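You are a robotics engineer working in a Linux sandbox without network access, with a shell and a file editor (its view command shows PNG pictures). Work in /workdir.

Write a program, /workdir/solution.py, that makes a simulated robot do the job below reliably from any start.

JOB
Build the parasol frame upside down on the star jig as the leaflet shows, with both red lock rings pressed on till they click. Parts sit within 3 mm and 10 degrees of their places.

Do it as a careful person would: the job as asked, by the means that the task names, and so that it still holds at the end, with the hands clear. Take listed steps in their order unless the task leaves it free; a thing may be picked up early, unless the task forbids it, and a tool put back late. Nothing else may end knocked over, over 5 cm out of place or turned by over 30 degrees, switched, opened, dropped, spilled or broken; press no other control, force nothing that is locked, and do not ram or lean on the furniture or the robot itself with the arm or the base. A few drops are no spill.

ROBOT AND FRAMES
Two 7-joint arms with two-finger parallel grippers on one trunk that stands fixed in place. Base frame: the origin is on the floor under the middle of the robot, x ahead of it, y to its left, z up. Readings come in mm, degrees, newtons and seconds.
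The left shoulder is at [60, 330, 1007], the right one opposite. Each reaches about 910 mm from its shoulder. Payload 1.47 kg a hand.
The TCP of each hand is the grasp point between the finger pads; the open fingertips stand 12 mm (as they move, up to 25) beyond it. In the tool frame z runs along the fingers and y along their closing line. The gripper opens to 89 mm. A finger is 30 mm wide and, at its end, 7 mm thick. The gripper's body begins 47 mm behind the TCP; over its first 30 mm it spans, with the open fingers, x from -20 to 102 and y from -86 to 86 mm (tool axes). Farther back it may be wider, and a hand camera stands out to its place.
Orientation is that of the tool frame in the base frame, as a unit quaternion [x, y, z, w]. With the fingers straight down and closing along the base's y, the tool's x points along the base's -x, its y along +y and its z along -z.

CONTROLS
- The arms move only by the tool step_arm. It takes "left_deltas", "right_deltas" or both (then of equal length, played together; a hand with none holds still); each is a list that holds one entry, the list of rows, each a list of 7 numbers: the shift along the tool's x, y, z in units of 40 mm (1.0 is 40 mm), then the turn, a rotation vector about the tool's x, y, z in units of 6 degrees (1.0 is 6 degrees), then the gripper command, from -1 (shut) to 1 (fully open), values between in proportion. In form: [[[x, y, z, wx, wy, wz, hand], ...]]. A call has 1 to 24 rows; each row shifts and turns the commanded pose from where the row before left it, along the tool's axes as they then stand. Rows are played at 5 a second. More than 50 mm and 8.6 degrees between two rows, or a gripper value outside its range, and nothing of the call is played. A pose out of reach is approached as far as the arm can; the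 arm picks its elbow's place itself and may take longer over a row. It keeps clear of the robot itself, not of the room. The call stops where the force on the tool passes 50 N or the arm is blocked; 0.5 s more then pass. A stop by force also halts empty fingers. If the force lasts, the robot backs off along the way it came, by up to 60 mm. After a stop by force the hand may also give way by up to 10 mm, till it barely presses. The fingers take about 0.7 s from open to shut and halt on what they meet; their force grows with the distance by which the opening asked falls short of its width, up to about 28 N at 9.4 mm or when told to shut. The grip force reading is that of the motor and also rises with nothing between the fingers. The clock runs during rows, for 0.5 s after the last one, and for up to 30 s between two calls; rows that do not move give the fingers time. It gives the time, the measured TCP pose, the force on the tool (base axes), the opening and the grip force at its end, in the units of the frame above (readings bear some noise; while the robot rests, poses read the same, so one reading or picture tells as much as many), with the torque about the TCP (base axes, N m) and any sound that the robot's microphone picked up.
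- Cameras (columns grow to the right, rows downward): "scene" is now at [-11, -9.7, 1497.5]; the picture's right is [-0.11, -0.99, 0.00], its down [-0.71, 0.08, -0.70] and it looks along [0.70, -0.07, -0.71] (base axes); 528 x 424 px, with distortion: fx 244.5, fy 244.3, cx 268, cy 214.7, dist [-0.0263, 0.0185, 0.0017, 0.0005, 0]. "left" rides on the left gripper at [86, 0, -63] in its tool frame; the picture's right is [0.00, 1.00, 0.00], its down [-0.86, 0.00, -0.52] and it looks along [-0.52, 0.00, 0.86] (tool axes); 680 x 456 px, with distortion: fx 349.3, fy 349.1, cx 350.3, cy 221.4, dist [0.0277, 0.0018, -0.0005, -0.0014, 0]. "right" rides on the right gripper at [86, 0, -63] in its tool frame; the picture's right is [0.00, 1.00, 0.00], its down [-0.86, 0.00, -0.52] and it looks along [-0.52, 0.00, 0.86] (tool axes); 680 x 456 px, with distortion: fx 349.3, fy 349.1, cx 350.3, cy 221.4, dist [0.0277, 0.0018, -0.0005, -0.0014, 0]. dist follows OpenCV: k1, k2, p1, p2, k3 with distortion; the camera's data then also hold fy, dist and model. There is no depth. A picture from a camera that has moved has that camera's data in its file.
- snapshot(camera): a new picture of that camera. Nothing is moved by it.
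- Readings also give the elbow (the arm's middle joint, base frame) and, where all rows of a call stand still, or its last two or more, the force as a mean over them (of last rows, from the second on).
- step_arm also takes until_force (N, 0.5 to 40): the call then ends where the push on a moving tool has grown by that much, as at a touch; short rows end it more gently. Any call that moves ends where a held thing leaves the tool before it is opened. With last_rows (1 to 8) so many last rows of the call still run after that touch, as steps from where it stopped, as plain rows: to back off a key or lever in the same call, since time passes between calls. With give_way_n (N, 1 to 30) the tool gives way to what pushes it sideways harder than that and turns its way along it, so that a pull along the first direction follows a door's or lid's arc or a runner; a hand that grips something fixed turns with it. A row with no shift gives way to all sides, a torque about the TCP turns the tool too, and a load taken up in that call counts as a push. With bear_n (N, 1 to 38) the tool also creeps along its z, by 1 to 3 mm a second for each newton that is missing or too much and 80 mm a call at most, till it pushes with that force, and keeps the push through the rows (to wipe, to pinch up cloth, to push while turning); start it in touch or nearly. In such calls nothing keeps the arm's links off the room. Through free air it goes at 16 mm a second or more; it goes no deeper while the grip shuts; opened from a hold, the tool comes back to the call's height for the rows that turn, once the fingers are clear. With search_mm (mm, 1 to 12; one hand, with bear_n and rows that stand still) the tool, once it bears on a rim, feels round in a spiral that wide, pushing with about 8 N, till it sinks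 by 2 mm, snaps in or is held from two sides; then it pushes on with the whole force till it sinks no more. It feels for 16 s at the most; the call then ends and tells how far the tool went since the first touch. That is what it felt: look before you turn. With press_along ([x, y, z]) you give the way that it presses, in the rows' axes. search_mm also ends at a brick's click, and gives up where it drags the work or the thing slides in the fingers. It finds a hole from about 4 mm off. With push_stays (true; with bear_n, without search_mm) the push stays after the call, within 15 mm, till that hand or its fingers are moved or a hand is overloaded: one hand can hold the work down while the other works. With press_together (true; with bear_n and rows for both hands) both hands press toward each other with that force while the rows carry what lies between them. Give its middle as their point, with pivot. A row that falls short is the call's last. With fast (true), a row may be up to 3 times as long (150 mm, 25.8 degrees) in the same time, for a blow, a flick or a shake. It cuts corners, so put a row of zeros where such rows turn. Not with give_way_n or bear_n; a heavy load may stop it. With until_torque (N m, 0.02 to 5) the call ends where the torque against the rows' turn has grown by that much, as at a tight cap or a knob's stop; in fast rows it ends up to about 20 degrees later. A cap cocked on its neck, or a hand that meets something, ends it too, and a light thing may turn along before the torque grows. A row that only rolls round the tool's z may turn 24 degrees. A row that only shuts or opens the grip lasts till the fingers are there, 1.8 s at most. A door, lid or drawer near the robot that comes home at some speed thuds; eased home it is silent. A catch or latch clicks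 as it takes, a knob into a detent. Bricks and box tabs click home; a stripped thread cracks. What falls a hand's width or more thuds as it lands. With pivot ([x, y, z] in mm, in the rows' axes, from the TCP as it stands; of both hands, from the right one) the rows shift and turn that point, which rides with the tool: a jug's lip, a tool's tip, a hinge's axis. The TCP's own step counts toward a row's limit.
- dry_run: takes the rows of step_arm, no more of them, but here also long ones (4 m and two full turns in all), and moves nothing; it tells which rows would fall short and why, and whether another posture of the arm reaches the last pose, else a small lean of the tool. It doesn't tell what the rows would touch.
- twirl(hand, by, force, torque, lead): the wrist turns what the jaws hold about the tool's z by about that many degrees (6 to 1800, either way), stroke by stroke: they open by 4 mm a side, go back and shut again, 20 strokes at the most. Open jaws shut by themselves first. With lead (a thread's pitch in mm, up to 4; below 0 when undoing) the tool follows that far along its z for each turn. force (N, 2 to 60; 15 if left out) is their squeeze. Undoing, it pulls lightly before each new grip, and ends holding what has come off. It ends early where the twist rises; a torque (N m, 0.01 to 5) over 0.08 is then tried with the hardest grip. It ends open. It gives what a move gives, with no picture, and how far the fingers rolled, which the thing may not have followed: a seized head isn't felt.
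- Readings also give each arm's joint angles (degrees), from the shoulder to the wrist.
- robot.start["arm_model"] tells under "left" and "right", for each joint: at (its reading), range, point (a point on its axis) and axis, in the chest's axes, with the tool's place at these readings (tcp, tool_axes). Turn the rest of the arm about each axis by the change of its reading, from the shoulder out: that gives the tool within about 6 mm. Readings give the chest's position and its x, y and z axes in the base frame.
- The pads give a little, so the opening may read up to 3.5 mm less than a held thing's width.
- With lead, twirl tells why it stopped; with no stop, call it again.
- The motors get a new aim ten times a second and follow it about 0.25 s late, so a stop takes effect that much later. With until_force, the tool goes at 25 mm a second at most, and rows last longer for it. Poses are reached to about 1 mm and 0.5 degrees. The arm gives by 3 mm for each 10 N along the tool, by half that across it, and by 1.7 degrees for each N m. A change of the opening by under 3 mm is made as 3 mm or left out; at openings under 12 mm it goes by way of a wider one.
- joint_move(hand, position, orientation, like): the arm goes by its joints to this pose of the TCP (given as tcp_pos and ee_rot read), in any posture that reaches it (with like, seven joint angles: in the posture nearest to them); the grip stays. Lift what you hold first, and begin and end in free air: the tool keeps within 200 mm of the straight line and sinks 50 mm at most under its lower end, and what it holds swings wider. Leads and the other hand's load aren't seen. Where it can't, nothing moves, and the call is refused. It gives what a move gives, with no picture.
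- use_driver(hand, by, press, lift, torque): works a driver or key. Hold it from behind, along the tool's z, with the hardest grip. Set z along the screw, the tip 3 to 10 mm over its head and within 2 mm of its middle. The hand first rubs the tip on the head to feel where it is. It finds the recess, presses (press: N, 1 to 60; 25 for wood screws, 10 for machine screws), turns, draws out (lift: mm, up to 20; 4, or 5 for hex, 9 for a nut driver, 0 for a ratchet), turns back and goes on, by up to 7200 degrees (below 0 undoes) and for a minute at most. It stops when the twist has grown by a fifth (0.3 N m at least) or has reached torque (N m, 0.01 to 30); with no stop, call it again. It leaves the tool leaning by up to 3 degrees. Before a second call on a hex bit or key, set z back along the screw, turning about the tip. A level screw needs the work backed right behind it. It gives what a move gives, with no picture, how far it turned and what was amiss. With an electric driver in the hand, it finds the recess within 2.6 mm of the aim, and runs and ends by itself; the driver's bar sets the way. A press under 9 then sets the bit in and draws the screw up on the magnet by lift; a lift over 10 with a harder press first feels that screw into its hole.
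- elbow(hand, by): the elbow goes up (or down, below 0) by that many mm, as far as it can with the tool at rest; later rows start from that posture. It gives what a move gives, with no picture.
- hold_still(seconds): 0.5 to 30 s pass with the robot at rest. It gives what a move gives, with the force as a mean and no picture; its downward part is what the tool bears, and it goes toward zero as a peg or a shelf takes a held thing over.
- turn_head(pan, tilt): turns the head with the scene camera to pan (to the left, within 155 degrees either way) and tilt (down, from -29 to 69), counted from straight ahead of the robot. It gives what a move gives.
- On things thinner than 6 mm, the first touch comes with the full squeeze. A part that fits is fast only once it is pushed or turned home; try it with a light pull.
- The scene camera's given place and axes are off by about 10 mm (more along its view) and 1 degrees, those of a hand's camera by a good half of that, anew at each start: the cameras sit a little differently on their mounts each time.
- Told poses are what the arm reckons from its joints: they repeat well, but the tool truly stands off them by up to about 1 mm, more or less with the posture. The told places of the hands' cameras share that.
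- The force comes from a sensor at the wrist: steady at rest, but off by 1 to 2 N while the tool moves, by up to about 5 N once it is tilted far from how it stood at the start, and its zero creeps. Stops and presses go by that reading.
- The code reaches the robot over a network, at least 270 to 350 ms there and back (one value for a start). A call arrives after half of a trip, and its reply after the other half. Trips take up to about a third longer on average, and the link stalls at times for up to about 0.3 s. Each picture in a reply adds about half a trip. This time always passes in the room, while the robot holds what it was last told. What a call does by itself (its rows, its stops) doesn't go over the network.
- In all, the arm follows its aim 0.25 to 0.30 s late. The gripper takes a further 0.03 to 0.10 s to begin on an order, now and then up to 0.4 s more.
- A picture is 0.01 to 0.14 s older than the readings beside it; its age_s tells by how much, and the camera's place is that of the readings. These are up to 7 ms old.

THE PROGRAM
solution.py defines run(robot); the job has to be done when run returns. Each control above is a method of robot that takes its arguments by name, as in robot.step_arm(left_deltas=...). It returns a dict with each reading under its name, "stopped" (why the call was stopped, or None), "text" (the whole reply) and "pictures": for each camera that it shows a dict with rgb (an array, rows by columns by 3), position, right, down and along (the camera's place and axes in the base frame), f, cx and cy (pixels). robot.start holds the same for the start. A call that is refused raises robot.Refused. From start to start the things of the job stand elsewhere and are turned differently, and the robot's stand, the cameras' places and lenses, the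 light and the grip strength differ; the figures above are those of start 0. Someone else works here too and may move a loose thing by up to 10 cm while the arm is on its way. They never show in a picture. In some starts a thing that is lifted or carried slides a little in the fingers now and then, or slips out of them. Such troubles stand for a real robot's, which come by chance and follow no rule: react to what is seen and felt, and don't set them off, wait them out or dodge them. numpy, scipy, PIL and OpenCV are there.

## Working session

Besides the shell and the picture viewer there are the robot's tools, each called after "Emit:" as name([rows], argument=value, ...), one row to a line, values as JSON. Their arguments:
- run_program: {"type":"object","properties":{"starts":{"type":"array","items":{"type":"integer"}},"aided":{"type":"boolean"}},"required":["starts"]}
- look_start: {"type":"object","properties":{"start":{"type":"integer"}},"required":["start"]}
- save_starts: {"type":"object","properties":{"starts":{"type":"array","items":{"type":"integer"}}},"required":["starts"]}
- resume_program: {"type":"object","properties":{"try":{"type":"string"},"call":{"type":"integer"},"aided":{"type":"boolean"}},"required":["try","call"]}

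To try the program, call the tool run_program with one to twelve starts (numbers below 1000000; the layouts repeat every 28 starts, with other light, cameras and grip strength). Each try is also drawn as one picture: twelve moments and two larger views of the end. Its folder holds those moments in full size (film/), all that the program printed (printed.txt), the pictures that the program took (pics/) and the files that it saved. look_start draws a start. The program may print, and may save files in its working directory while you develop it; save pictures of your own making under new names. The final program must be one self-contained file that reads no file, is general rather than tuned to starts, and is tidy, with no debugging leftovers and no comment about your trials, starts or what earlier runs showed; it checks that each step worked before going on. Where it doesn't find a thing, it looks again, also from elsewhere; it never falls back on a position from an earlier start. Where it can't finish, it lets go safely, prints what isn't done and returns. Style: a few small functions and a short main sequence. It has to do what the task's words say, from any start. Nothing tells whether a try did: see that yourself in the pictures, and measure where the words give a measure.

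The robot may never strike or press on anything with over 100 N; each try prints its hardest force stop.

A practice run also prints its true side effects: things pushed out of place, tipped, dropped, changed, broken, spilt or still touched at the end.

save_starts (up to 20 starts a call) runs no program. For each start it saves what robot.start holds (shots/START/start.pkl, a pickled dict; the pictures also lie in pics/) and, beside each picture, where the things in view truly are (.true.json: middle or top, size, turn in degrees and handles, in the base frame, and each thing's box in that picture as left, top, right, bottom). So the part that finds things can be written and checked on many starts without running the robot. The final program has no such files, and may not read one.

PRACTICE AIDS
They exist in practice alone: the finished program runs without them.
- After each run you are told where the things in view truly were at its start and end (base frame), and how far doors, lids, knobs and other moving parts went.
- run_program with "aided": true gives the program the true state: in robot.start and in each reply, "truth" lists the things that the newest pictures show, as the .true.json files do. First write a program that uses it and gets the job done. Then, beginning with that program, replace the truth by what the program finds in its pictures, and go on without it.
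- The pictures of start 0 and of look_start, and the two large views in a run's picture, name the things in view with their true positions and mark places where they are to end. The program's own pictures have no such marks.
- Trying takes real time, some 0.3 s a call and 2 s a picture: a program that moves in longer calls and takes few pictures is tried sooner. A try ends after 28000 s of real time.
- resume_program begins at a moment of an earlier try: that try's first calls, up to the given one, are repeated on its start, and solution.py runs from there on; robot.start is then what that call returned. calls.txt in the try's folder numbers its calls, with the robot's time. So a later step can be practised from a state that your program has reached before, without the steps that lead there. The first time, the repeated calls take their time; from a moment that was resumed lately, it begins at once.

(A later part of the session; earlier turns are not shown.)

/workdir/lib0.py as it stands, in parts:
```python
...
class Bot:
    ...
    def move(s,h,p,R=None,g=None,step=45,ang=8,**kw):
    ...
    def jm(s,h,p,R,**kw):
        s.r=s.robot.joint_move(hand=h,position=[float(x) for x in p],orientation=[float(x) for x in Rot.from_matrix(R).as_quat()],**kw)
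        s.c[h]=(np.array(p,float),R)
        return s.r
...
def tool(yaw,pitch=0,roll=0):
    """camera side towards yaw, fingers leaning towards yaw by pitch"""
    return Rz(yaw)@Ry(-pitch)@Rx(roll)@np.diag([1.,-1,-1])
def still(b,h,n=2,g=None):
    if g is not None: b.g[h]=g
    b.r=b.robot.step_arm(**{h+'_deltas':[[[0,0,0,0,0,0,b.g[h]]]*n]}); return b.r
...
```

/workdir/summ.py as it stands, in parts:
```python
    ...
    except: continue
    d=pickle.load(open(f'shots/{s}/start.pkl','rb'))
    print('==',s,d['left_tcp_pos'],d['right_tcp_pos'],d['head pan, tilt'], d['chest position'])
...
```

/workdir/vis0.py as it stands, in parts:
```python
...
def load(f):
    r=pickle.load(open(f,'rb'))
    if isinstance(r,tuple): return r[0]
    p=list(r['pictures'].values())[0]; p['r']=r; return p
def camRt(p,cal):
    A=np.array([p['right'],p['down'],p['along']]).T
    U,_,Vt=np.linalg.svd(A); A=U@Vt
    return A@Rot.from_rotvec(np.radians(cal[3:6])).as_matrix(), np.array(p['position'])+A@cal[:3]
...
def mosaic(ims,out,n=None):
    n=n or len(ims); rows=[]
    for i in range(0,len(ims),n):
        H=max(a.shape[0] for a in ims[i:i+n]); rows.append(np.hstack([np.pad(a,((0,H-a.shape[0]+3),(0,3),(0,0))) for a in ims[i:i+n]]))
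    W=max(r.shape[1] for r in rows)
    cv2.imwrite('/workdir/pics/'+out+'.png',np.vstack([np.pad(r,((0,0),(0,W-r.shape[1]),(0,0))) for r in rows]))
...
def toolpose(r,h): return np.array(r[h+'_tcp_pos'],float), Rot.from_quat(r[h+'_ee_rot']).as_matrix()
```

View /workdir/pics/a.png

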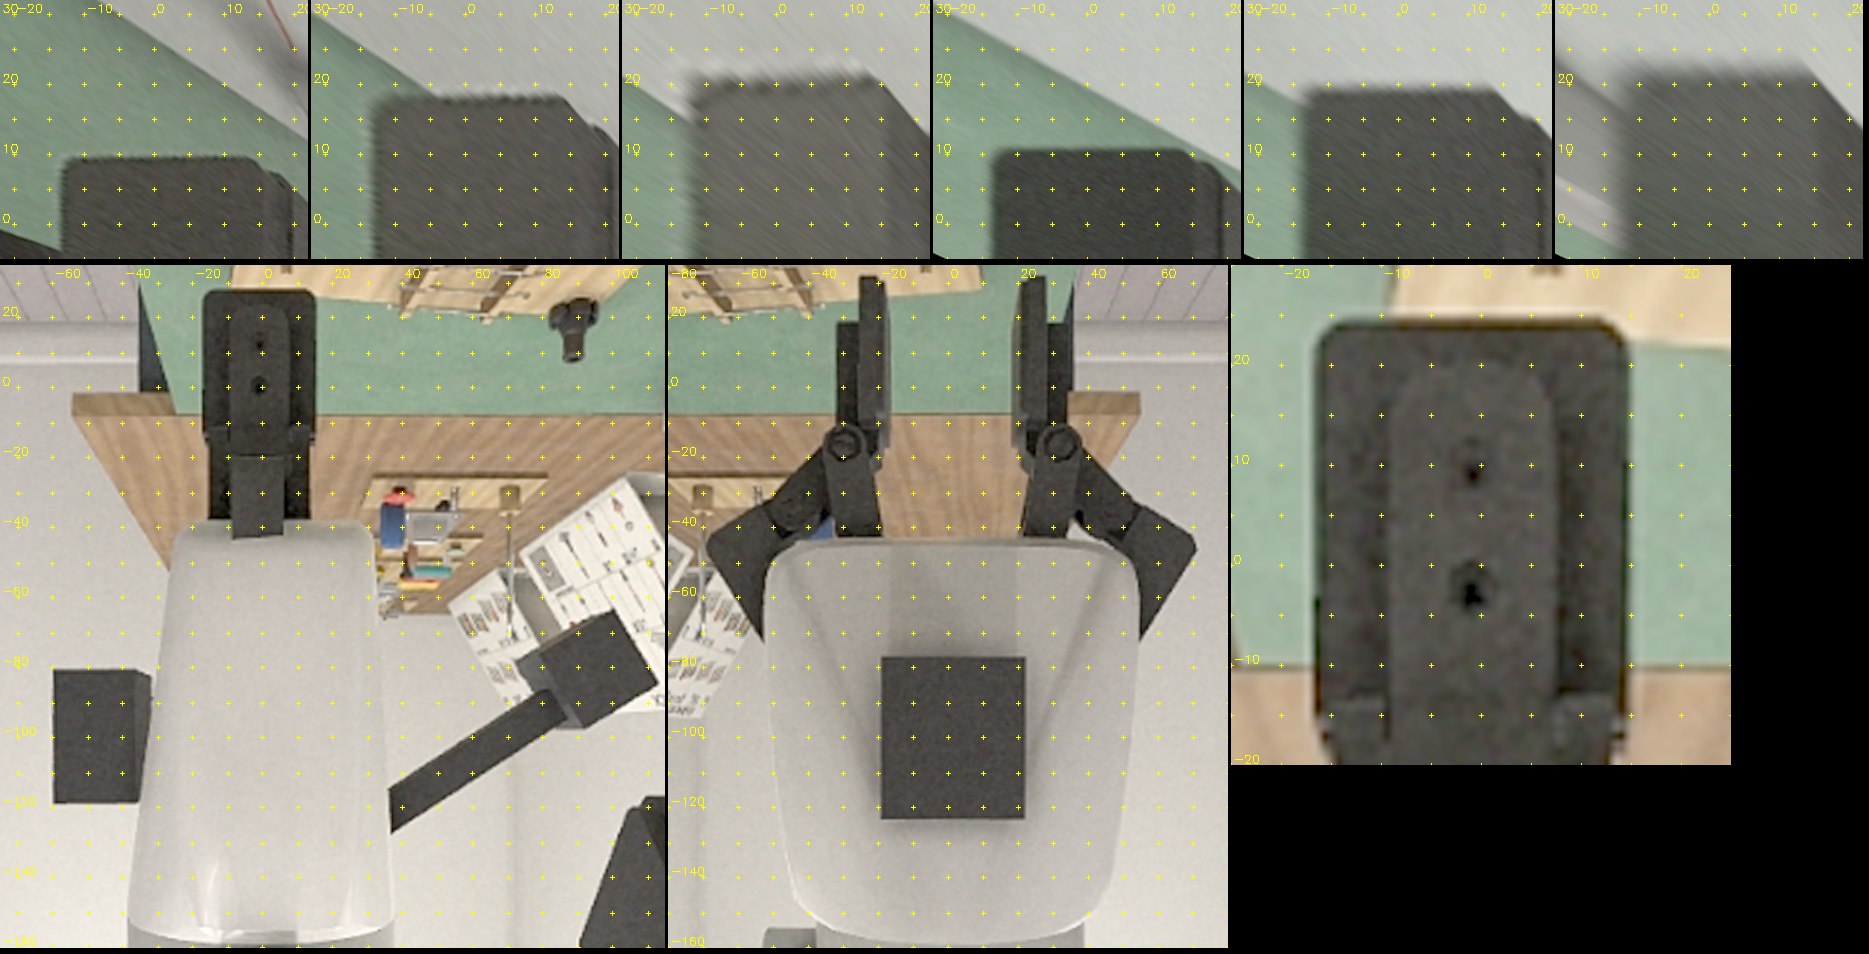

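```bash
cd /workdir; cat > solution.py <<'E'
import sys,time; sys.path.insert(0,'/workdir')
from lib0 import *
np.set_printoptions(suppress=True,precision=2)
def show(r,h,tag): print(tag,r['clock'],r[h+'_tcp_pos'],r[h+'_joint angles'],r[h+'_elbow'],r[h+'_width'],r[h+'_ft_force'],r['stopped'])
def run(robot):
    t0=time.time()
    b=Bot(robot); h='left'
    b.jm('right',[420,-400,980],tool(0,0))
    b.jm(h,[539,-21,950],tool(0,0))
    for y in (90,130,150,170,190,90,0,-90,-170,-190,-210,-230,-90,-30):
        b.move(h,[539,-21,950],tool(y,0)); show(b.r,h,f'yaw{y}')
    S=np.array([60,330,1007.]); d=np.array([.866,-.5,0]); R=tool(-30,25)
    for L in (630,640,645,648,651,630):
        for r in np.arange(600,900,.1):
            p=S+d*r; p[2]=900; v=p-247*R[:,2]-S; a=v@R[:,2]
            if np.hypot(np.sqrt(v@v-a*a)-76,a)>L: break
        b.move(h,p,R); still(b,h); show(b.r,h,f'L{L} {p}')
    b.move(h,[500,450,900],tool(0,0))
    for pit,w in ((0,0),(0,36),(45,36),(45,0)):
        R=tool(0,pit); b.move(h,[500,450,780],R,g=w/44.5-1); still(b,h,4)
        b.move(h,[500,450,755],R,step=1.5,until_force=3); show(b.r,h,f'touch {pit} {w}')
        if pit==w==0: print(b.r['text'])
        show(still(b,h),h,'still')
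        b.move(h,b.c[h][0]+[0,0,10]); show(still(b,h),h,'up10')
    print(robot.dry_run(left_deltas=[[[0,0,-2,0,0,0,1],[10,0,0,0,0,0,1]]]))
    print(time.time()-t0)
E
```

```text
(no output)
```

Emit:
run_program(starts=[0,28], aided=true)

```text
start 0: the program ran to its end; ended at 102 s after 54 calls; force stops 0; side effects: none; picture: runs/009_start0/film.png
truly, at the start (base frame, mm): star jig middle [615.0, -65.0, 797.0], turned -90.0 degrees; wide notch middle [452.0, 213.0, 750.0], turned 8.0 degrees; wide runner middle [688.0, -441.0, 767.0], turned 123.0 degrees; curved rib middle [630.0, 266.0, 785.0], turned 1.0 degrees; silver stretcher middle [621.0, -293.0, 761.0], turned -9.0 degrees; curved rib middle [631.0, 240.0, 785.0], turned 1.0 degrees; silver stretcher middle [617.0, -318.0, 761.0], turned -9.0 degrees; curved rib middle [631.0, 214.0, 785.0], turned 1.0 degrees; silver stretcher middle [613.0, -344.0, 761.0], turned -9.0 degrees; curved rib middle [631.0, 188.0, 785.0], turned 1.0 degrees; silver stretcher middle [609.0, -370.0, 761.0], turned -9.0 degrees; curved rib middle [631.0, 162.0, 785.0], turned 1.0 degrees; silver stretcher middle [605.0, -395.0, 761.0], turned -9.0 degrees; curved rib middle [632.0, 136.0, 785.0], turned 1.0 degrees; silver stretcher middle [601.0, -421.0, 761.0], turned -9.0 degrees; red lock ring middle [505.0, 289.0, 751.0], turned 98.0 degrees
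truly, at the end (base frame, mm): star jig middle [615.0, -65.0, 797.0], turned -90.0 degrees; wide notch middle [452.0, 213.0, 750.0], turned 8.0 degrees; wide runner middle [688.0, -441.0, 767.0], turned 123.0 degrees; curved rib middle [630.0, 266.0, 785.0], turned 1.0 degrees; curved rib middle [631.0, 240.0, 785.0], turned 1.0 degrees; curved rib middle [631.0, 214.0, 785.0], turned 1.0 degrees; curved rib middle [631.0, 188.0, 785.0], turned 1.0 degrees; curved rib middle [631.0, 162.0, 785.0], turned 1.0 degrees; curved rib middle [632.0, 136.0, 785.0], turned 1.0 degrees; red lock ring middle [505.0, 289.0, 751.0], turned 98.0 degrees; red lock ring middle [505.0, -300.0, 753.0], turned -99.0 degrees; curved rib holder middle [601.0, 201.0, 775.0], turned -89.0 degrees; stretcher holder middle [592.0, -354.0, 752.0], turned -99.0 degrees
499.9, 449.4, 777.1] [-13.9, 28.9, -16.1, 154.4, -33.1, -51.3, 7.4] [237.2, 389.0, 1238.9] 0.0 [-0.8, -0.1, -1.0] None
{'stopped': None, 'text': 'every row is in reach', 'every row is in reach': '', 'truth': [{'name': 'star jig', 'centre': [615.0, -65.0, 797.0], 'size': [320.0, 281.0, 114.0], 'yaw': -90.0, 'tilt': 0, 'foot_top_z': [740.0, 854.0]}, {'name': 'wide notch', 'centre': [452.0, 213.0, 750.0], 'size': [33.0, 33.0, 20.0], 'yaw': 8.0, 'tilt': 0, 'foot_top_z': [740.0, 760.0]}, {'name': 'wide runner', 'centre': [688.0, -441.0, 767.0], 'size': [33.0, 33.0, 36.0], 'yaw': 123.0, 'tilt': 0, 'foot_top_z': [749.0, 785.0]}, {'name': 'curved rib', 'centre': [630.0, 266.0, 785.0], 'size': [153.0, 8.0, 54.0], 'yaw': 1.0, 'tilt': 0, 'foot_top_z': [758.0, 812.0]}, {'name': 'silver stretcher', 'centre': [621.0, -293.0, 761.0], 'size': [86.0, 7.0, 4.0], 'yaw': -9.0, 'tilt': 0, 'foot_top_z': [759.0, 763.0]}, {'name': 'curved rib', 'centre':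 [631.0, 240.0, 785.0], 'size': [153.0, 8.0, 54.0], 'yaw': 1.0, 'tilt': 0, 'foot_top_z': [758.0, 812.0]}, {'name': 'silver stretcher', 'centre': [617.0, -318.0, 761.0], 'size': [86.0, 7.0, 4.0], 'yaw': -9.0, 'tilt': 0, 'foot_top_z': [759.0, 763.0]}, {'name': 'curved rib', 'centre': [631.0, 214.0, 785.0], 'size': [153.0, 8.0, 54.0], 'yaw': 1.0, 'tilt': 0, 'foot_top_z': [758.0, 812.0]}, {'name': 'silver stretcher', 'centre': [613.0, -344.0, 761.0], 'size': [86.0, 7.0, 4.0], 'yaw': -9.0, 'tilt': 0, 'foot_top_z': [759.0, 763.0]}, {'name': 'curved rib', 'centre': [631.0, 188.0, 785.0], 'size': [153.0, 8.0, 54.0], 'yaw': 1.0, 'tilt': 0, 'foot_top_z': [758.0, 812.0]}, {'name': 'silver stretcher', 'centre': [609.0, -370.0, 761.0], 'size': [86.0, 7.0, 4.0], 'yaw': -9.0, 'tilt': 0, 'foot_top_z': [759.0, 763.0]}, {'name': 'curved rib', 'centre': [631.0, 162.0, 785.0], 'size': [153.0, 8.0, 54.0], 'yaw': 1.0, 'tilt': 0, 'foot_top_z': [758.0, 812.0]}, {'name': 'silver stretcher', 'centre': [605.0, -395.0, 761.0], 'size': [86.0, 7.0, 4.0], 'yaw': -9.0, 'tilt': 0, 'foot_top_z': [759.0, 763.0]}, {'name': 'curved rib', 'centre': [632.0, 136.0, 785.0], 'size': [153.0, 8.0, 54.0], 'yaw': 1.0, 'tilt': 0, 'foot_top_z': [758.0, 812.0]}, {'name': 'silver stretcher', 'centre': [601.0, -421.0, 761.0], 'size': [86.0, 7.0, 4.0], 'yaw': -9.0, 'tilt': 0, 'foot_top_z': [759.0, 763.0]}, {'name': 'red lock ring', 'centre': [505.0, 289.0, 751.0], 'size': [33.0, 33.0, 8.0], 'yaw': 98.0, 'tilt': 28, 'foot_top_z': [739.0, 763.0]}], 'pictures': {}}
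106.77690553665161

start 28: the program ran to its end; ended at 104 s after 54 calls; force stops 0; side effects: none; picture: runs/009_start28/film.png
truly, at the start (base frame, mm): star jig middle [615.0, -65.0, 797.0], turned -90.0 degrees; wide notch middle [452.0, 213.0, 750.0], turned 8.0 degrees; wide runner middle [688.0, -441.0, 767.0], turned 123.0 degrees; curved rib middle [630.0, 266.0, 785.0], turned 1.0 degrees; silver stretcher middle [621.0, -293.0, 761.0], turned -9.0 degrees; curved rib middle [631.0, 240.0, 785.0], turned 1.0 degrees; silver stretcher middle [617.0, -318.0, 761.0], turned -9.0 degrees; curved rib middle [631.0, 214.0, 785.0], turned 1.0 degrees; silver stretcher middle [613.0, -344.0, 761.0], turned -9.0 degrees; curved rib middle [631.0, 188.0, 785.0], turned 1.0 degrees; silver stretcher middle [609.0, -370.0, 761.0], turned -9.0 degrees; curved rib middle [631.0, 162.0, 785.0], turned 1.0 degrees; silver stretcher middle [605.0, -395.0, 761.0], turned -9.0 degrees; curved rib middle [632.0, 136.0, 785.0], turned 1.0 degrees; silver stretcher middle [601.0, -421.0, 761.0], turned -9.0 degrees; red lock ring middle [505.0, 289.0, 751.0], turned 98.0 degrees
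truly, at the end (base frame, mm): star jig middle [615.0, -65.0, 797.0], turned -90.0 degrees; wide notch middle [452.0, 213.0, 750.0], turned 8.0 degrees; wide runner middle [688.0, -441.0, 767.0], turned 123.0 degrees; curved rib middle [630.0, 266.0, 785.0], turned 1.0 degrees; curved rib middle [631.0, 240.0, 785.0], turned 1.0 degrees; curved rib middle [631.0, 214.0, 785.0], turned 1.0 degrees; curved rib middle [631.0, 188.0, 785.0], turned 1.0 degrees; curved rib middle [631.0, 162.0, 785.0], turned 1.0 degrees; curved rib middle [632.0, 136.0, 785.0], turned 1.0 degrees; red lock ring middle [505.0, 289.0, 751.0], turned 98.0 degrees; red lock ring middle [505.0, -300.0, 753.0], turned -99.0 degrees; curved rib holder middle [601.0, 201.0, 775.0], turned -89.0 degrees; stretcher holder middle [592.0, -354.0, 752.0], turned -99.0 degrees
5 [500.7, 449.9, 777.4] [-8.9, 29.5, -21.2, 153.9, -34.4, -51.8, 10.6] [241.8, 377.1, 1238.0] 0.0 [0.2, 0.4, 0.0] None
{'stopped': None, 'text': 'every row is in reach', 'every row is in reach': '', 'truth': [{'name': 'star jig', 'centre': [615.0, -65.0, 797.0], 'size': [320.0, 281.0, 114.0], 'yaw': -90.0, 'tilt': 0, 'foot_top_z': [740.0, 854.0]}, {'name': 'wide notch', 'centre': [452.0, 213.0, 750.0], 'size': [33.0, 33.0, 20.0], 'yaw': 8.0, 'tilt': 0, 'foot_top_z': [740.0, 760.0]}, {'name': 'wide runner', 'centre': [688.0, -441.0, 767.0], 'size': [33.0, 33.0, 36.0], 'yaw': 123.0, 'tilt': 0, 'foot_top_z': [749.0, 785.0]}, {'name': 'curved rib', 'centre': [630.0, 266.0, 785.0], 'size': [153.0, 8.0, 54.0], 'yaw': 1.0, 'tilt': 0, 'foot_top_z': [758.0, 812.0]}, {'name': 'silver stretcher', 'centre': [621.0, -293.0, 761.0], 'size': [86.0, 7.0, 4.0], 'yaw': -9.0, 'tilt': 0, 'foot_top_z': [759.0, 763.0]}, {'name': 'curved rib', 'centre':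 [631.0, 240.0, 785.0], 'size': [153.0, 8.0, 54.0], 'yaw': 1.0, 'tilt': 0, 'foot_top_z': [758.0, 812.0]}, {'name': 'silver stretcher', 'centre': [617.0, -318.0, 761.0], 'size': [86.0, 7.0, 4.0], 'yaw': -9.0, 'tilt': 0, 'foot_top_z': [759.0, 763.0]}, {'name': 'curved rib', 'centre': [631.0, 214.0, 785.0], 'size': [153.0, 8.0, 54.0], 'yaw': 1.0, 'tilt': 0, 'foot_top_z': [758.0, 812.0]}, {'name': 'silver stretcher', 'centre': [613.0, -344.0, 761.0], 'size': [86.0, 7.0, 4.0], 'yaw': -9.0, 'tilt': 0, 'foot_top_z': [759.0, 763.0]}, {'name': 'curved rib', 'centre': [631.0, 188.0, 785.0], 'size': [153.0, 8.0, 54.0], 'yaw': 1.0, 'tilt': 0, 'foot_top_z': [758.0, 812.0]}, {'name': 'silver stretcher', 'centre': [609.0, -370.0, 761.0], 'size': [86.0, 7.0, 4.0], 'yaw': -9.0, 'tilt': 0, 'foot_top_z': [759.0, 763.0]}, {'name': 'curved rib', 'centre': [631.0, 162.0, 785.0], 'size': [153.0, 8.0, 54.0], 'yaw': 1.0, 'tilt': 0, 'foot_top_z': [758.0, 812.0]}, {'name': 'silver stretcher', 'centre': [605.0, -395.0, 761.0], 'size': [86.0, 7.0, 4.0], 'yaw': -9.0, 'tilt': 0, 'foot_top_z': [759.0, 763.0]}, {'name': 'curved rib', 'centre': [632.0, 136.0, 785.0], 'size': [153.0, 8.0, 54.0], 'yaw': 1.0, 'tilt': 0, 'foot_top_z': [758.0, 812.0]}, {'name': 'silver stretcher', 'centre': [601.0, -421.0, 761.0], 'size': [86.0, 7.0, 4.0], 'yaw': -9.0, 'tilt': 0, 'foot_top_z': [759.0, 763.0]}, {'name': 'red lock ring', 'centre': [505.0, 289.0, 751.0], 'size': [33.0, 33.0, 8.0], 'yaw': 98.0, 'tilt': 28, 'foot_top_z': [739.0, 763.0]}], 'pictures': {}}
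109.13111066818237
```

```bash
cd /workdir; ls runs; cat runs/009_start0/printed.txt | sed 's/pics \[\]//' | awk '/^left at/{e=$0; sub(/.*err/,"err",e); sub(/F.*/,"",e); next}{print e, $0; e=""}' | grep -v "right_\|chest\|head"; tail -1 runs/*start28/printed.txt
```

```text
002_start1
004_start0
005_start0
006_start0
007_start0
008_start0
009_start0
009_start28
err [ 0.3 -0.3 -0.1] 0.23  yaw90 10.8 [539.3, -21.3, 949.9] [25.4, 25.6, 13.7, 86.4, -6.3, 68.8, 130.0] [210.1, 245.1, 1249.0] 88.8 [0.1, -0.1, 0.2] None
err [ 0.1  0.2 -0.2] 0.13  yaw130 12.8 [539.1, -20.8, 949.8] [30.5, 25.0, 7.2, 86.7, -3.2, 68.5, 168.2] [204.0, 238.0, 1250.1] 88.8 [0.0, 0.2, 0.2] None
err [ 0.1 -0.3  0.2] 0.17  yaw150 14.4 [539.1, -21.3, 950.2] [64.3, 29.3, -36.5, 86.1, 17.9, 70.5, 175.2] [166.0, 181.0, 1241.8] 88.8 [-0.2, 0.0, 0.4] None
err [ 0.  -0.2  0.1] 0.02  yaw170 15.8 [539.0, -21.2, 950.1] [86.4, 58.1, -85.0, 82.7, 57.7, 89.6, 175.2] [127.9, 82.9, 1158.1] 88.8 [-0.3, 0.2, -0.2] None
err [-0.4 -0.5 -0.3] 14.13  yaw190 17.0 [538.6, -21.5, 949.7] [81.7, 84.9, -113.7, 81.1, 88.2, 114.0, 175.1] [148.8, 50.1, 1054.0] 88.8 [0.1, -0.1, 0.1] None
err [ 0.   0.  -0.8] 13.81  yaw90 20.5 [539.0, -21.0, 949.2] [82.1, 83.3, -111.9, 81.0, 86.6, 112.7, 75.4] [147.9, 51.1, 1061.0] 88.8 [-0.3, 0.0, 0.2] None
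err [-0.3 -0.1 -0.2] 14.01  yaw0 23.7 [538.7, -21.1, 949.8] [82.2, 82.9, -111.5, 80.8, 86.1, 112.5, -14.7] [148.1, 50.9, 1061.9] 88.8 [0.1, 0.0, 0.0] None
err [-0.1  0.  -0.1] 13.65  yaw-90 26.9 [538.9, -21.0, 949.9] [82.6, 82.0, -110.5, 81.0, 85.0, 111.4, -104.5] [146.1, 51.1, 1066.0] 88.8 [-0.2, -0.1, 0.3] None
err [-0.8 -0.1 -0.1] 13.9  yaw-170 30.2 [538.2, -21.1, 949.9] [85.4, 50.5, -76.6, 83.9, 49.2, 83.6, -175.2] [129.9, 101.0, 1184.2] 88.8 [-0.3, 0.0, 0.3] None
err [-0.2 -0.1  0.1] 13.65  yaw-190 31.6 [538.8, -21.1, 950.1] [57.5, 27.1, -27.1, 86.6, 12.7, 69.3, -175.3] [174.2, 194.8, 1247.2] 88.8 [-0.1, 0.4, 0.0] None
err [ 0.1  0.2 -0.3] 13.8  yaw-210 33.2 [539.1, -20.8, 949.7] [5.9, 30.3, 39.9, 86.1, -20.3, 71.0, -175.2] [238.0, 278.0, 1239.9] 88.8 [-0.3, 0.3, 0.1] None
err [ 0.1  0.1 -0.1] 13.6  yaw-230 34.8 [539.1, -20.9, 949.9] [-14.1, 61.1, 88.2, 82.6, -61.3, 91.9, -175.1] [321.9, 341.8, 1147.1] 88.8 [0.0, 0.1, 0.5] None
err [-0.4  0.4 -0.1] 13.81  yaw-90 39.3 [538.6, -20.6, 949.9] [-11.1, 46.2, 70.9, 84.1, -43.7, 80.7, -42.5] [289.1, 323.9, 1197.0] 88.8 [-0.3, 0.2, 0.4] None
err [-0.3 -0.1  0.2] 13.69  yaw-30 41.8 [538.7, -21.1, 950.2] [-7.3, 40.2, 62.0, 84.7, -35.8, 76.7, 13.6] [272.2, 311.1, 1215.0] 88.8 [-0.2, 0.0, -0.2] None
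err [-16.9 -49.2   0.7] 13.38  L630 [750.72 -68.8  900.  ] 46.5 [733.8, -117.7, 900.9] [17.9, 70.6, 48.5, 36.0, -45.6, 59.3, 0.8] [321.9, 203.9, 1071.9] 88.8 [-0.7, -0.1, 0.0] None
err [ 0.  -0.5 -0.6] 0.15  L640 [759.47 -73.85 900.  ] 49.0 [759.7, -74.1, 899.1] [15.3, 68.4, 44.1, 39.0, -46.5, 57.9, 13.3] [327.0, 219.0, 1079.9] 88.8 [-0.6, 0.0, 0.2] None
err [-0.4  0.6 -0.3] 0.15  L645 [763.8  -76.35 900.  ] 51.3 [763.0, -76.2, 899.3] [17.8, 70.9, 43.8, 33.1, -46.0, 59.8, 11.4] [324.2, 207.0, 1067.1] 88.8 [-0.7, 0.1, -0.2] None
err [0.4 1.  0.2] 0.21  L648 [766.48 -77.9  900.  ] 53.6 [766.2, -77.7, 899.1] [21.1, 74.1, 43.3, 25.2, -45.1, 62.4, 8.9] [320.1, 191.0, 1050.1] 88.8 [-0.6, 0.2, -0.2] None
err [-2.3  1.2 -1.9] 0.21  L651 [769.08 -79.4  900.  ] 55.8 [766.6, -78.7, 898.2] [22.6, 75.4, 42.0, 22.0, -43.7, 63.1, 7.8] [317.1, 185.1, 1043.1] 88.8 [-0.6, 0.1, -0.2] None
err [-3.2  0.5 -1.4] 0.24  L630 [750.72 -68.8  900.  ] 58.5 [747.8, -67.9, 898.7] [9.9, 64.0, 46.2, 50.4, -48.8, 54.3, 17.4] [329.0, 243.9, 1103.0] 88.8 [-0.3, 0.0, 0.0] None
err [-2.4  0.  -2.8] 0.28  stopped stopped in row 11 (left hand): the force on the tool changed by as much as was asked; the commanded pose now lies on the row's line, as far along as the tool got
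err [-2.5  0.1  9.2] 0.26  touch 0 0 68.3 [497.5, 450.1, 764.2] [-67.7, 29.2, 51.2, 129.9, -38.7, 37.4, 12.4] [162.9, 473.1, 1247.0] 0.0 [-0.3, 0.2, 0.4] stopped in row 11 (left hand): the force on the tool changed by as much as was asked; the commanded pose now lies on the row's line, as far along as the tool got
 clock: 68.3
 left_tcp_pos: [497.5, 450.1, 764.2]
 left_ee_rot: [1.0, 0.002, 0.0, 0.001]
 left_ft_force: [-0.3, 0.2, 0.4]
 left_torque: [0.0, -0.03, 0.0]
 left_width: 0.0
 left_finger_force: 19.0
 left_joint angles: [-67.7, 29.2, 51.2, 129.9, -38.7, 37.4, 12.4]
 left_elbow: [162.9, 473.1, 1247.0]
 left joints allow a turn about the tool's z of: [200.0, -230.0]
 stopped in row 11 (left hand): the force on the tool changed by as much as was asked; the commanded pose now lies on the row's line, as far along as the tool got
 still 69.5 [497.5, 449.9, 764.2] [-67.7, 29.2, 51.2, 130.0, -38.8, 37.4, 12.4] [162.9, 473.1, 1247.0] 0.0 [-0.4, 0.0, 0.3] None
err [-0.3  0.3 -0.8] 0.11  up10 71.8 [497.5, 450.2, 773.4] [-68.9, 27.9, 52.8, 130.1, -37.0, 38.2, 11.2] [157.9, 468.9, 1251.0] 0.0 [-0.1, 0.1, 0.4] None
err [0.1 0.2 0.5] 0.36  stopped stopped in row 12 (left hand): the force on the tool changed by as much as was asked; the commanded pose now lies on the row's line, as far along as the tool got
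err [0.1 0.5 9.5] 0.34  touch 0 36 78.3 [500.1, 450.5, 764.5] [-67.1, 29.4, 50.7, 129.4, -38.5, 37.5, 11.7] [165.0, 472.9, 1246.1] 36.0 [0.0, -0.1, 0.7] stopped in row 12 (left hand): the force on the tool changed by as much as was asked; the commanded pose now lies on the row's line, as far along as the tool got
 still 79.5 [500.0, 450.6, 764.5] [-67.1, 29.4, 50.7, 129.5, -38.5, 37.5, 11.7] [165.0, 472.9, 1246.1] 36.0 [-0.2, 0.0, 0.8] None
err [-0.6  0.3 -0.9] 0.0  up10 81.8 [499.8, 450.7, 773.5] [-68.3, 28.0, 52.3, 129.6, -36.8, 38.3, 10.5] [160.0, 469.1, 1249.9] 36.0 [-0.2, 0.0, 0.2] None
err [-0.1 -0.7  0.2] 0.14  stopped stopped in row 11 (left hand): the force on the tool changed by as much as was asked; the commanded pose now lies on the row's line, as far along as the tool got
err [-0.2  0.  12.8] 0.08  touch 45 36 88.9 [499.8, 450.0, 767.8] [-13.6, 30.9, -16.0, 153.6, -32.4, -52.0, 7.1] [244.9, 390.1, 1232.9] 36.0 [-0.7, 0.0, -0.5] stopped in row 11 (left hand): the force on the tool changed by as much as was asked; the commanded pose now lies on the row's line, as far along as the tool got
 still 90.1 [499.8, 450.0, 767.8] [-13.6, 30.9, -16.0, 153.6, -32.4, -52.0, 7.1] [244.9, 390.1, 1232.9] 36.0 [-0.5, -0.3, -0.7] None
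err [ 0.  -0.5  0.3] 0.11  up10 92.4 [499.9, 449.5, 777.9] [-13.7, 28.2, -16.3, 154.4, -33.4, -50.2, 7.7] [234.0, 388.1, 1240.8] 36.0 [-0.6, -0.3, -1.1] None
err [-0.3 -0.3  0.1] 0.39  stopped stopped in row 11 (left hand): the force on the tool changed by as much as was asked; the commanded pose now lies on the row's line, as far along as the tool got
err [-0.2 -0.1 12.7] 0.39  touch 45 0 98.5 [499.8, 449.9, 767.7] [-13.8, 31.3, -15.8, 153.7, -32.1, -52.9, 6.8] [247.0, 391.1, 1231.0] 0.0 [-0.8, 0.1, -0.9] stopped in row 11 (left hand): the force on the tool changed by as much as was asked; the commanded pose now lies on the row's line, as far along as the tool got
 still 99.7 [499.8, 450.0, 767.7] [-13.8, 31.4, -15.8, 153.6, -32.1, -52.9, 6.8] [247.0, 391.1, 1231.0] 0.0 [-0.8, -0.1, -0.7] None
err [-0.3 -0.5 -0.8] 0.16  up10 102.0 [499.9, 449.4, 777.1] [-13.9, 28.9, -16.1, 154.4, -33.1, -51.3, 7.4] [237.2, 389.0, 1238.9] 0.0 [-0.8, -0.1, -1.0] None
 {'stopped': None, 'text': 'every row is in reach', 'every row is in reach': '', 'truth': [{'name': 'star jig', 'centre': [615.0, -65.0, 797.0], 'size': [320.0, 281.0, 114.0], 'yaw': -90.0, 'tilt': 0, 'foot_top_z': [740.0, 854.0]}, {'name': 'wide notch', 'centre': [452.0, 213.0, 750.0], 'size': [33.0, 33.0, 20.0], 'yaw': 8.0, 'tilt': 0, 'foot_top_z': [740.0, 760.0]}, {'name': 'wide runner', 'centre': [688.0, -441.0, 767.0], 'size': [33.0, 33.0, 36.0], 'yaw': 123.0, 'tilt': 0, 'foot_top_z': [749.0, 785.0]}, {'name': 'curved rib', 'centre': [630.0, 266.0, 785.0], 'size': [153.0, 8.0, 54.0], 'yaw': 1.0, 'tilt': 0, 'foot_top_z': [758.0, 812.0]}, {'name': 'silver stretcher', 'centre': [621.0, -293.0, 761.0], 'size': [86.0, 7.0, 4.0], 'yaw': -9.0, 'tilt': 0, 'foot_top_z': [759.0, 763.0]}, {'name': 'curved rib', 'centre': [631.0, 240.0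, 785.0], 'size': [153.0, 8.0, 54.0], 'yaw': 1.0, 'tilt': 0, 'foot_top_z': [758.0, 812.0]}, {'name': 'silver stretcher', 'centre': [617.0, -318.0, 761.0], 'size': [86.0, 7.0, 4.0], 'yaw': -9.0, 'tilt': 0, 'foot_top_z': [759.0, 763.0]}, {'name': 'curved rib', 'centre': [631.0, 214.0, 785.0], 'size': [153.0, 8.0, 54.0], 'yaw': 1.0, 'tilt': 0, 'foot_top_z': [758.0, 812.0]}, {'name': 'silver stretcher', 'centre': [613.0, -344.0, 761.0], 'size': [86.0, 7.0, 4.0], 'yaw': -9.0, 'tilt': 0, 'foot_top_z': [759.0, 763.0]}, {'name': 'curved rib', 'centre': [631.0, 188.0, 785.0], 'size': [153.0, 8.0, 54.0], 'yaw': 1.0, 'tilt': 0, 'foot_top_z': [758.0, 812.0]}, {'name': 'silver stretcher', 'centre': [609.0, -370.0, 761.0], 'size': [86.0, 7.0, 4.0], 'yaw': -9.0, 'tilt': 0, 'foot_top_z': [759.0, 763.0]}, {'name': 'curved rib', 'centre': [631.0, 162.0, 785.0], 'size': [153.0, 8.0, 54.0], 'yaw': 1.0, 'tilt': 0, 'foot_top_z': [758.0, 812.0]}, {'name': 'silver stretcher', 'centre': [605.0, -395.0, 761.0], 'size': [86.0, 7.0, 4.0], 'yaw': -9.0, 'tilt': 0, 'foot_top_z': [759.0, 763.0]}, {'name': 'curved rib', 'centre': [632.0, 136.0, 785.0], 'size': [153.0, 8.0, 54.0], 'yaw': 1.0, 'tilt': 0, 'foot_top_z': [758.0, 812.0]}, {'name': 'silver stretcher', 'centre': [601.0, -421.0, 761.0], 'size': [86.0, 7.0, 4.0], 'yaw': -9.0, 'tilt': 0, 'foot_top_z': [759.0, 763.0]}, {'name': 'red lock ring', 'centre': [505.0, 289.0, 751.0], 'size': [33.0, 33.0, 8.0], 'yaw': 98.0, 'tilt': 28, 'foot_top_z': [739.0, 763.0]}], 'pictures': {}}
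 106.77690553665161
109.13111066818237
```

```bash
cd /workdir; cat > t3.py <<'E'
from vis0 import *
np.set_printoptions(precision=3,suppress=True,linewidth=150)
out=[]
for s in range(28):
    d=pickle.load(open(f'shots/{s}/start.pkl','rb'))
    for h in ('left','right'):
        p=d['pictures'][h]; t,M=toolpose(d,h); A,c=camRt(p,np.zeros(6))
        out.append(np.r_[M.T@(c-t),M.T@A[:,2],p['f'],p['cx'],p['cy'],p['dist'][0],p['rgb'].shape[:2]])
out=np.array(out); print(out.mean(0),out.std(0),out.min(0),out.max(0),sep='\n')
ims=[]
for s in range(12,28):
    im=cv2.imread(f'shots/{s}/pics/000_scene.png')[150:300,130:400]
    im=cv2.resize(im,None,fx=1.8,fy=1.8,interpolation=cv2.INTER_CUBIC); cv2.putText(im,str(s),(5,25),0,0.8,(0,255,255),2); ims.append(im)
mosaic(ims,'a',4)
E
python3 t3.py
```

```text
[ 86.189  -0.008 -63.199  -0.517   0.      0.856 349.3   350.3   221.4     0.028 456.    680.   ]
[0.334 0.305 0.17  0.001 0.001 0.001 0.    0.    0.    0.    0.    0.   ]
[ 85.348  -0.528 -63.573  -0.52   -0.003   0.854 349.3   350.3   221.4     0.028 456.    680.   ]
[ 86.8     0.726 -62.8    -0.515   0.003   0.857 349.3   350.3   221.4     0.028 456.    680.   ]
```

View /workdir/pics/a.png

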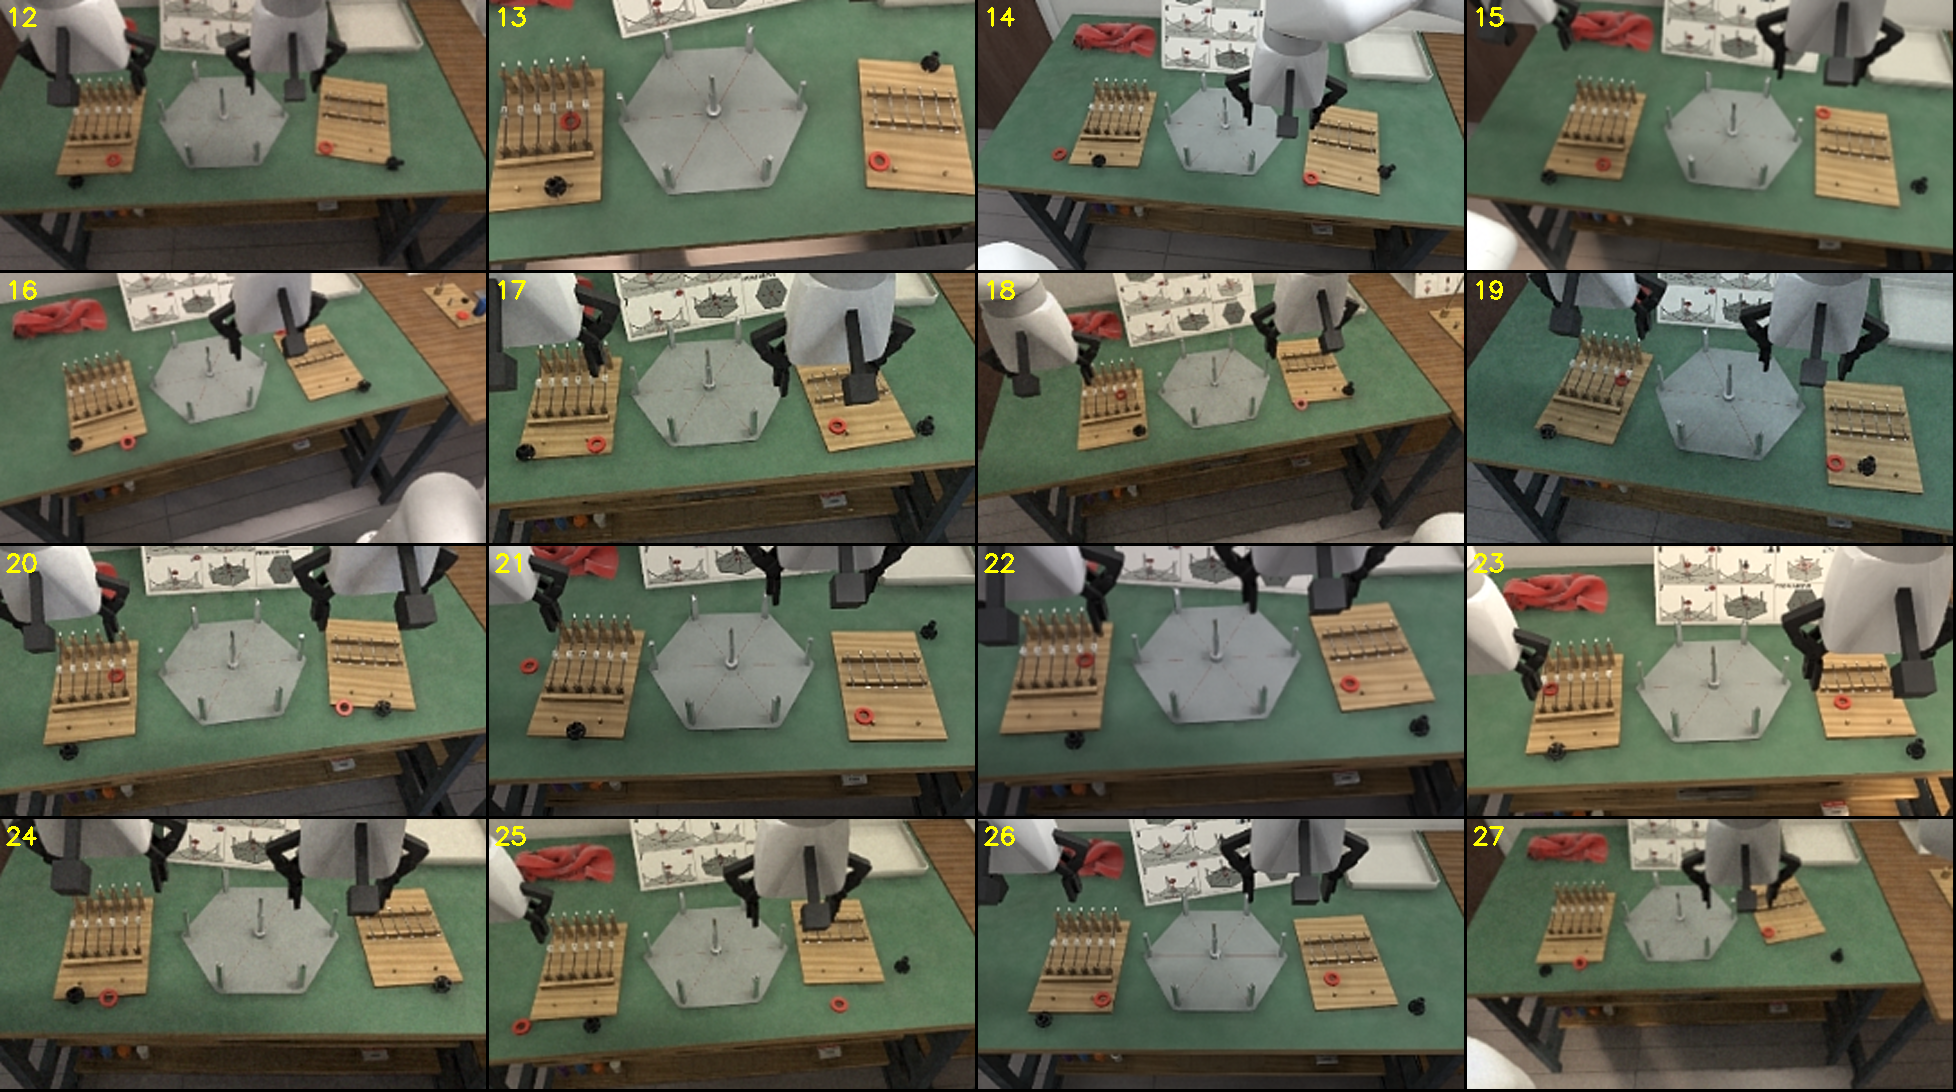

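```bash
cd /workdir; cat > t3.py <<'E'
from vis0 import *
np.set_printoptions(precision=2,suppress=True,linewidth=150)
for h in ('left','right'):
    for n in [f'cal_{h}{i}' for i in range(9)]+[f'fin_{h}{w}' for w in (89,60,36,0)]:
        p=load(f'runs/007_start0/{n}.pkl'); t,M=toolpose(p['r'],h); A,c=camRt(p,np.zeros(6))
        M0=np.array([[0,-.8557,-.5175],[1,0,0],[0,-.5175,.8557]])
        print(n,M.T@(c-t),np.degrees(Rot.from_matrix(M.T@A@M0.T).as_rotvec()),p['position'],p['age_s'])
E
python3 t3.py
```

```text
cal_left0 [ 85.87   0.14 -63.48] [0.04 0.07 0.03] [ 615.6  -65.3 1006.2] 0.046
cal_left1 [ 86.15   0.1  -63.01] [0.07 0.06 0.  ] [ 615.6  -64.6 1006.2] 0.027
cal_left2 [ 86.28  -0.02 -63.13] [-0.04  0.05 -0.03] [653.   17.8 979. ] 0.021
cal_left3 [ 85.5    0.15 -62.73] [0.08 0.08 0.04] [ 708.4 -129.9  979.5] 0.028
cal_left4 [ 86.07   0.15 -63.19] [ 0.11  0.   -0.05] [ 618.7 -115.4 1001.1] 0.025
cal_left5 [ 86.31   0.36 -63.33] [ 0.05  0.06 -0.04] [ 551.1 -128.6  979.7] 0.019
cal_left6 [ 85.82  -0.16 -63.71] [0.02 0.09 0.06] [ 550.6  -19.7 1066.9] 0.026
cal_left7 [ 86.05  -0.01 -63.13] [ 0.13  0.1  -0.01] [ 578.  -139.2 1013.5] 0.042
cal_left8 [ 85.93  -0.06 -63.29] [0.05 0.09 0.  ] [ 673.    -5.  1013.7] 0.029
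fin_left89 [ 85.61   0.29 -63.21] [ 0.09  0.12 -0.04] [ 575.9  -65.7 1006. ] 0.044
fin_left60 [ 85.61   0.29 -63.21] [ 0.09  0.12 -0.04] [ 575.9  -65.7 1006. ] 0.029
fin_left36 [ 85.61   0.29 -63.21] [ 0.09  0.12 -0.04] [ 575.9  -65.7 1006. ] 0.025
fin_left0 [ 85.61   0.29 -63.21] [ 0.09  0.12 -0.05] [ 575.9  -65.7 1006. ] 0.025
cal_right0 [ 86.21   0.07 -63.55] [-0.04  0.08 -0.09] [ 616.1  -64.5 1006.5] 0.019
cal_right1 [ 86.31  -0.19 -63.37] [-0.03  0.09 -0.11] [ 614.8  -63.9 1006.5] 0.02
cal_right2 [ 86.49  -0.31 -63.26] [-0.11 -0.12 -0.05] [562.1   9.2 979.4] 0.041
cal_right3 [ 86.     0.05 -63.32] [ 0.    0.09 -0.05] [718.8 -16.8 979.8] 0.037
cal_right4 [ 85.93   0.14 -63.36] [0.04 0.01 0.06] [ 660.8  -86.7 1001.1] 0.031
cal_right5 [ 86.1    0.24 -63.31] [ 0.16  0.1  -0.02] [ 638.6 -152.6  979.5] 0.045
cal_right6 [ 85.97  -0.27 -63.01] [-0.1   0.12 -0.04] [ 543.1  -98.1 1067.4] 0.045
cal_right7 [ 85.89  -0.01 -63.36] [-0.02  0.03 -0.08] [ 662.2 -133.5 1014. ] 0.037
cal_right8 [ 86.12   0.26 -63.46] [-0.07  0.06  0.05] [ 592.1   14.3 1013.8] 0.044
fin_right89 [ 86.15   0.   -63.47] [ 0.02  0.07 -0.06] [ 575.8  -64.6 1006.7] 0.042
fin_right60 [ 86.07  -0.04 -63.51] [ 0.02  0.07 -0.06] [ 575.7  -64.6 1006.7] 0.037
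fin_right36 [ 86.07  -0.04 -63.51] [ 0.02  0.07 -0.06] [ 575.7  -64.6 1006.7] 0.033
fin_right0 [ 86.07  -0.04 -63.51] [ 0.02  0.07 -0.06] [ 575.7  -64.6 1006.7] 0.033
```

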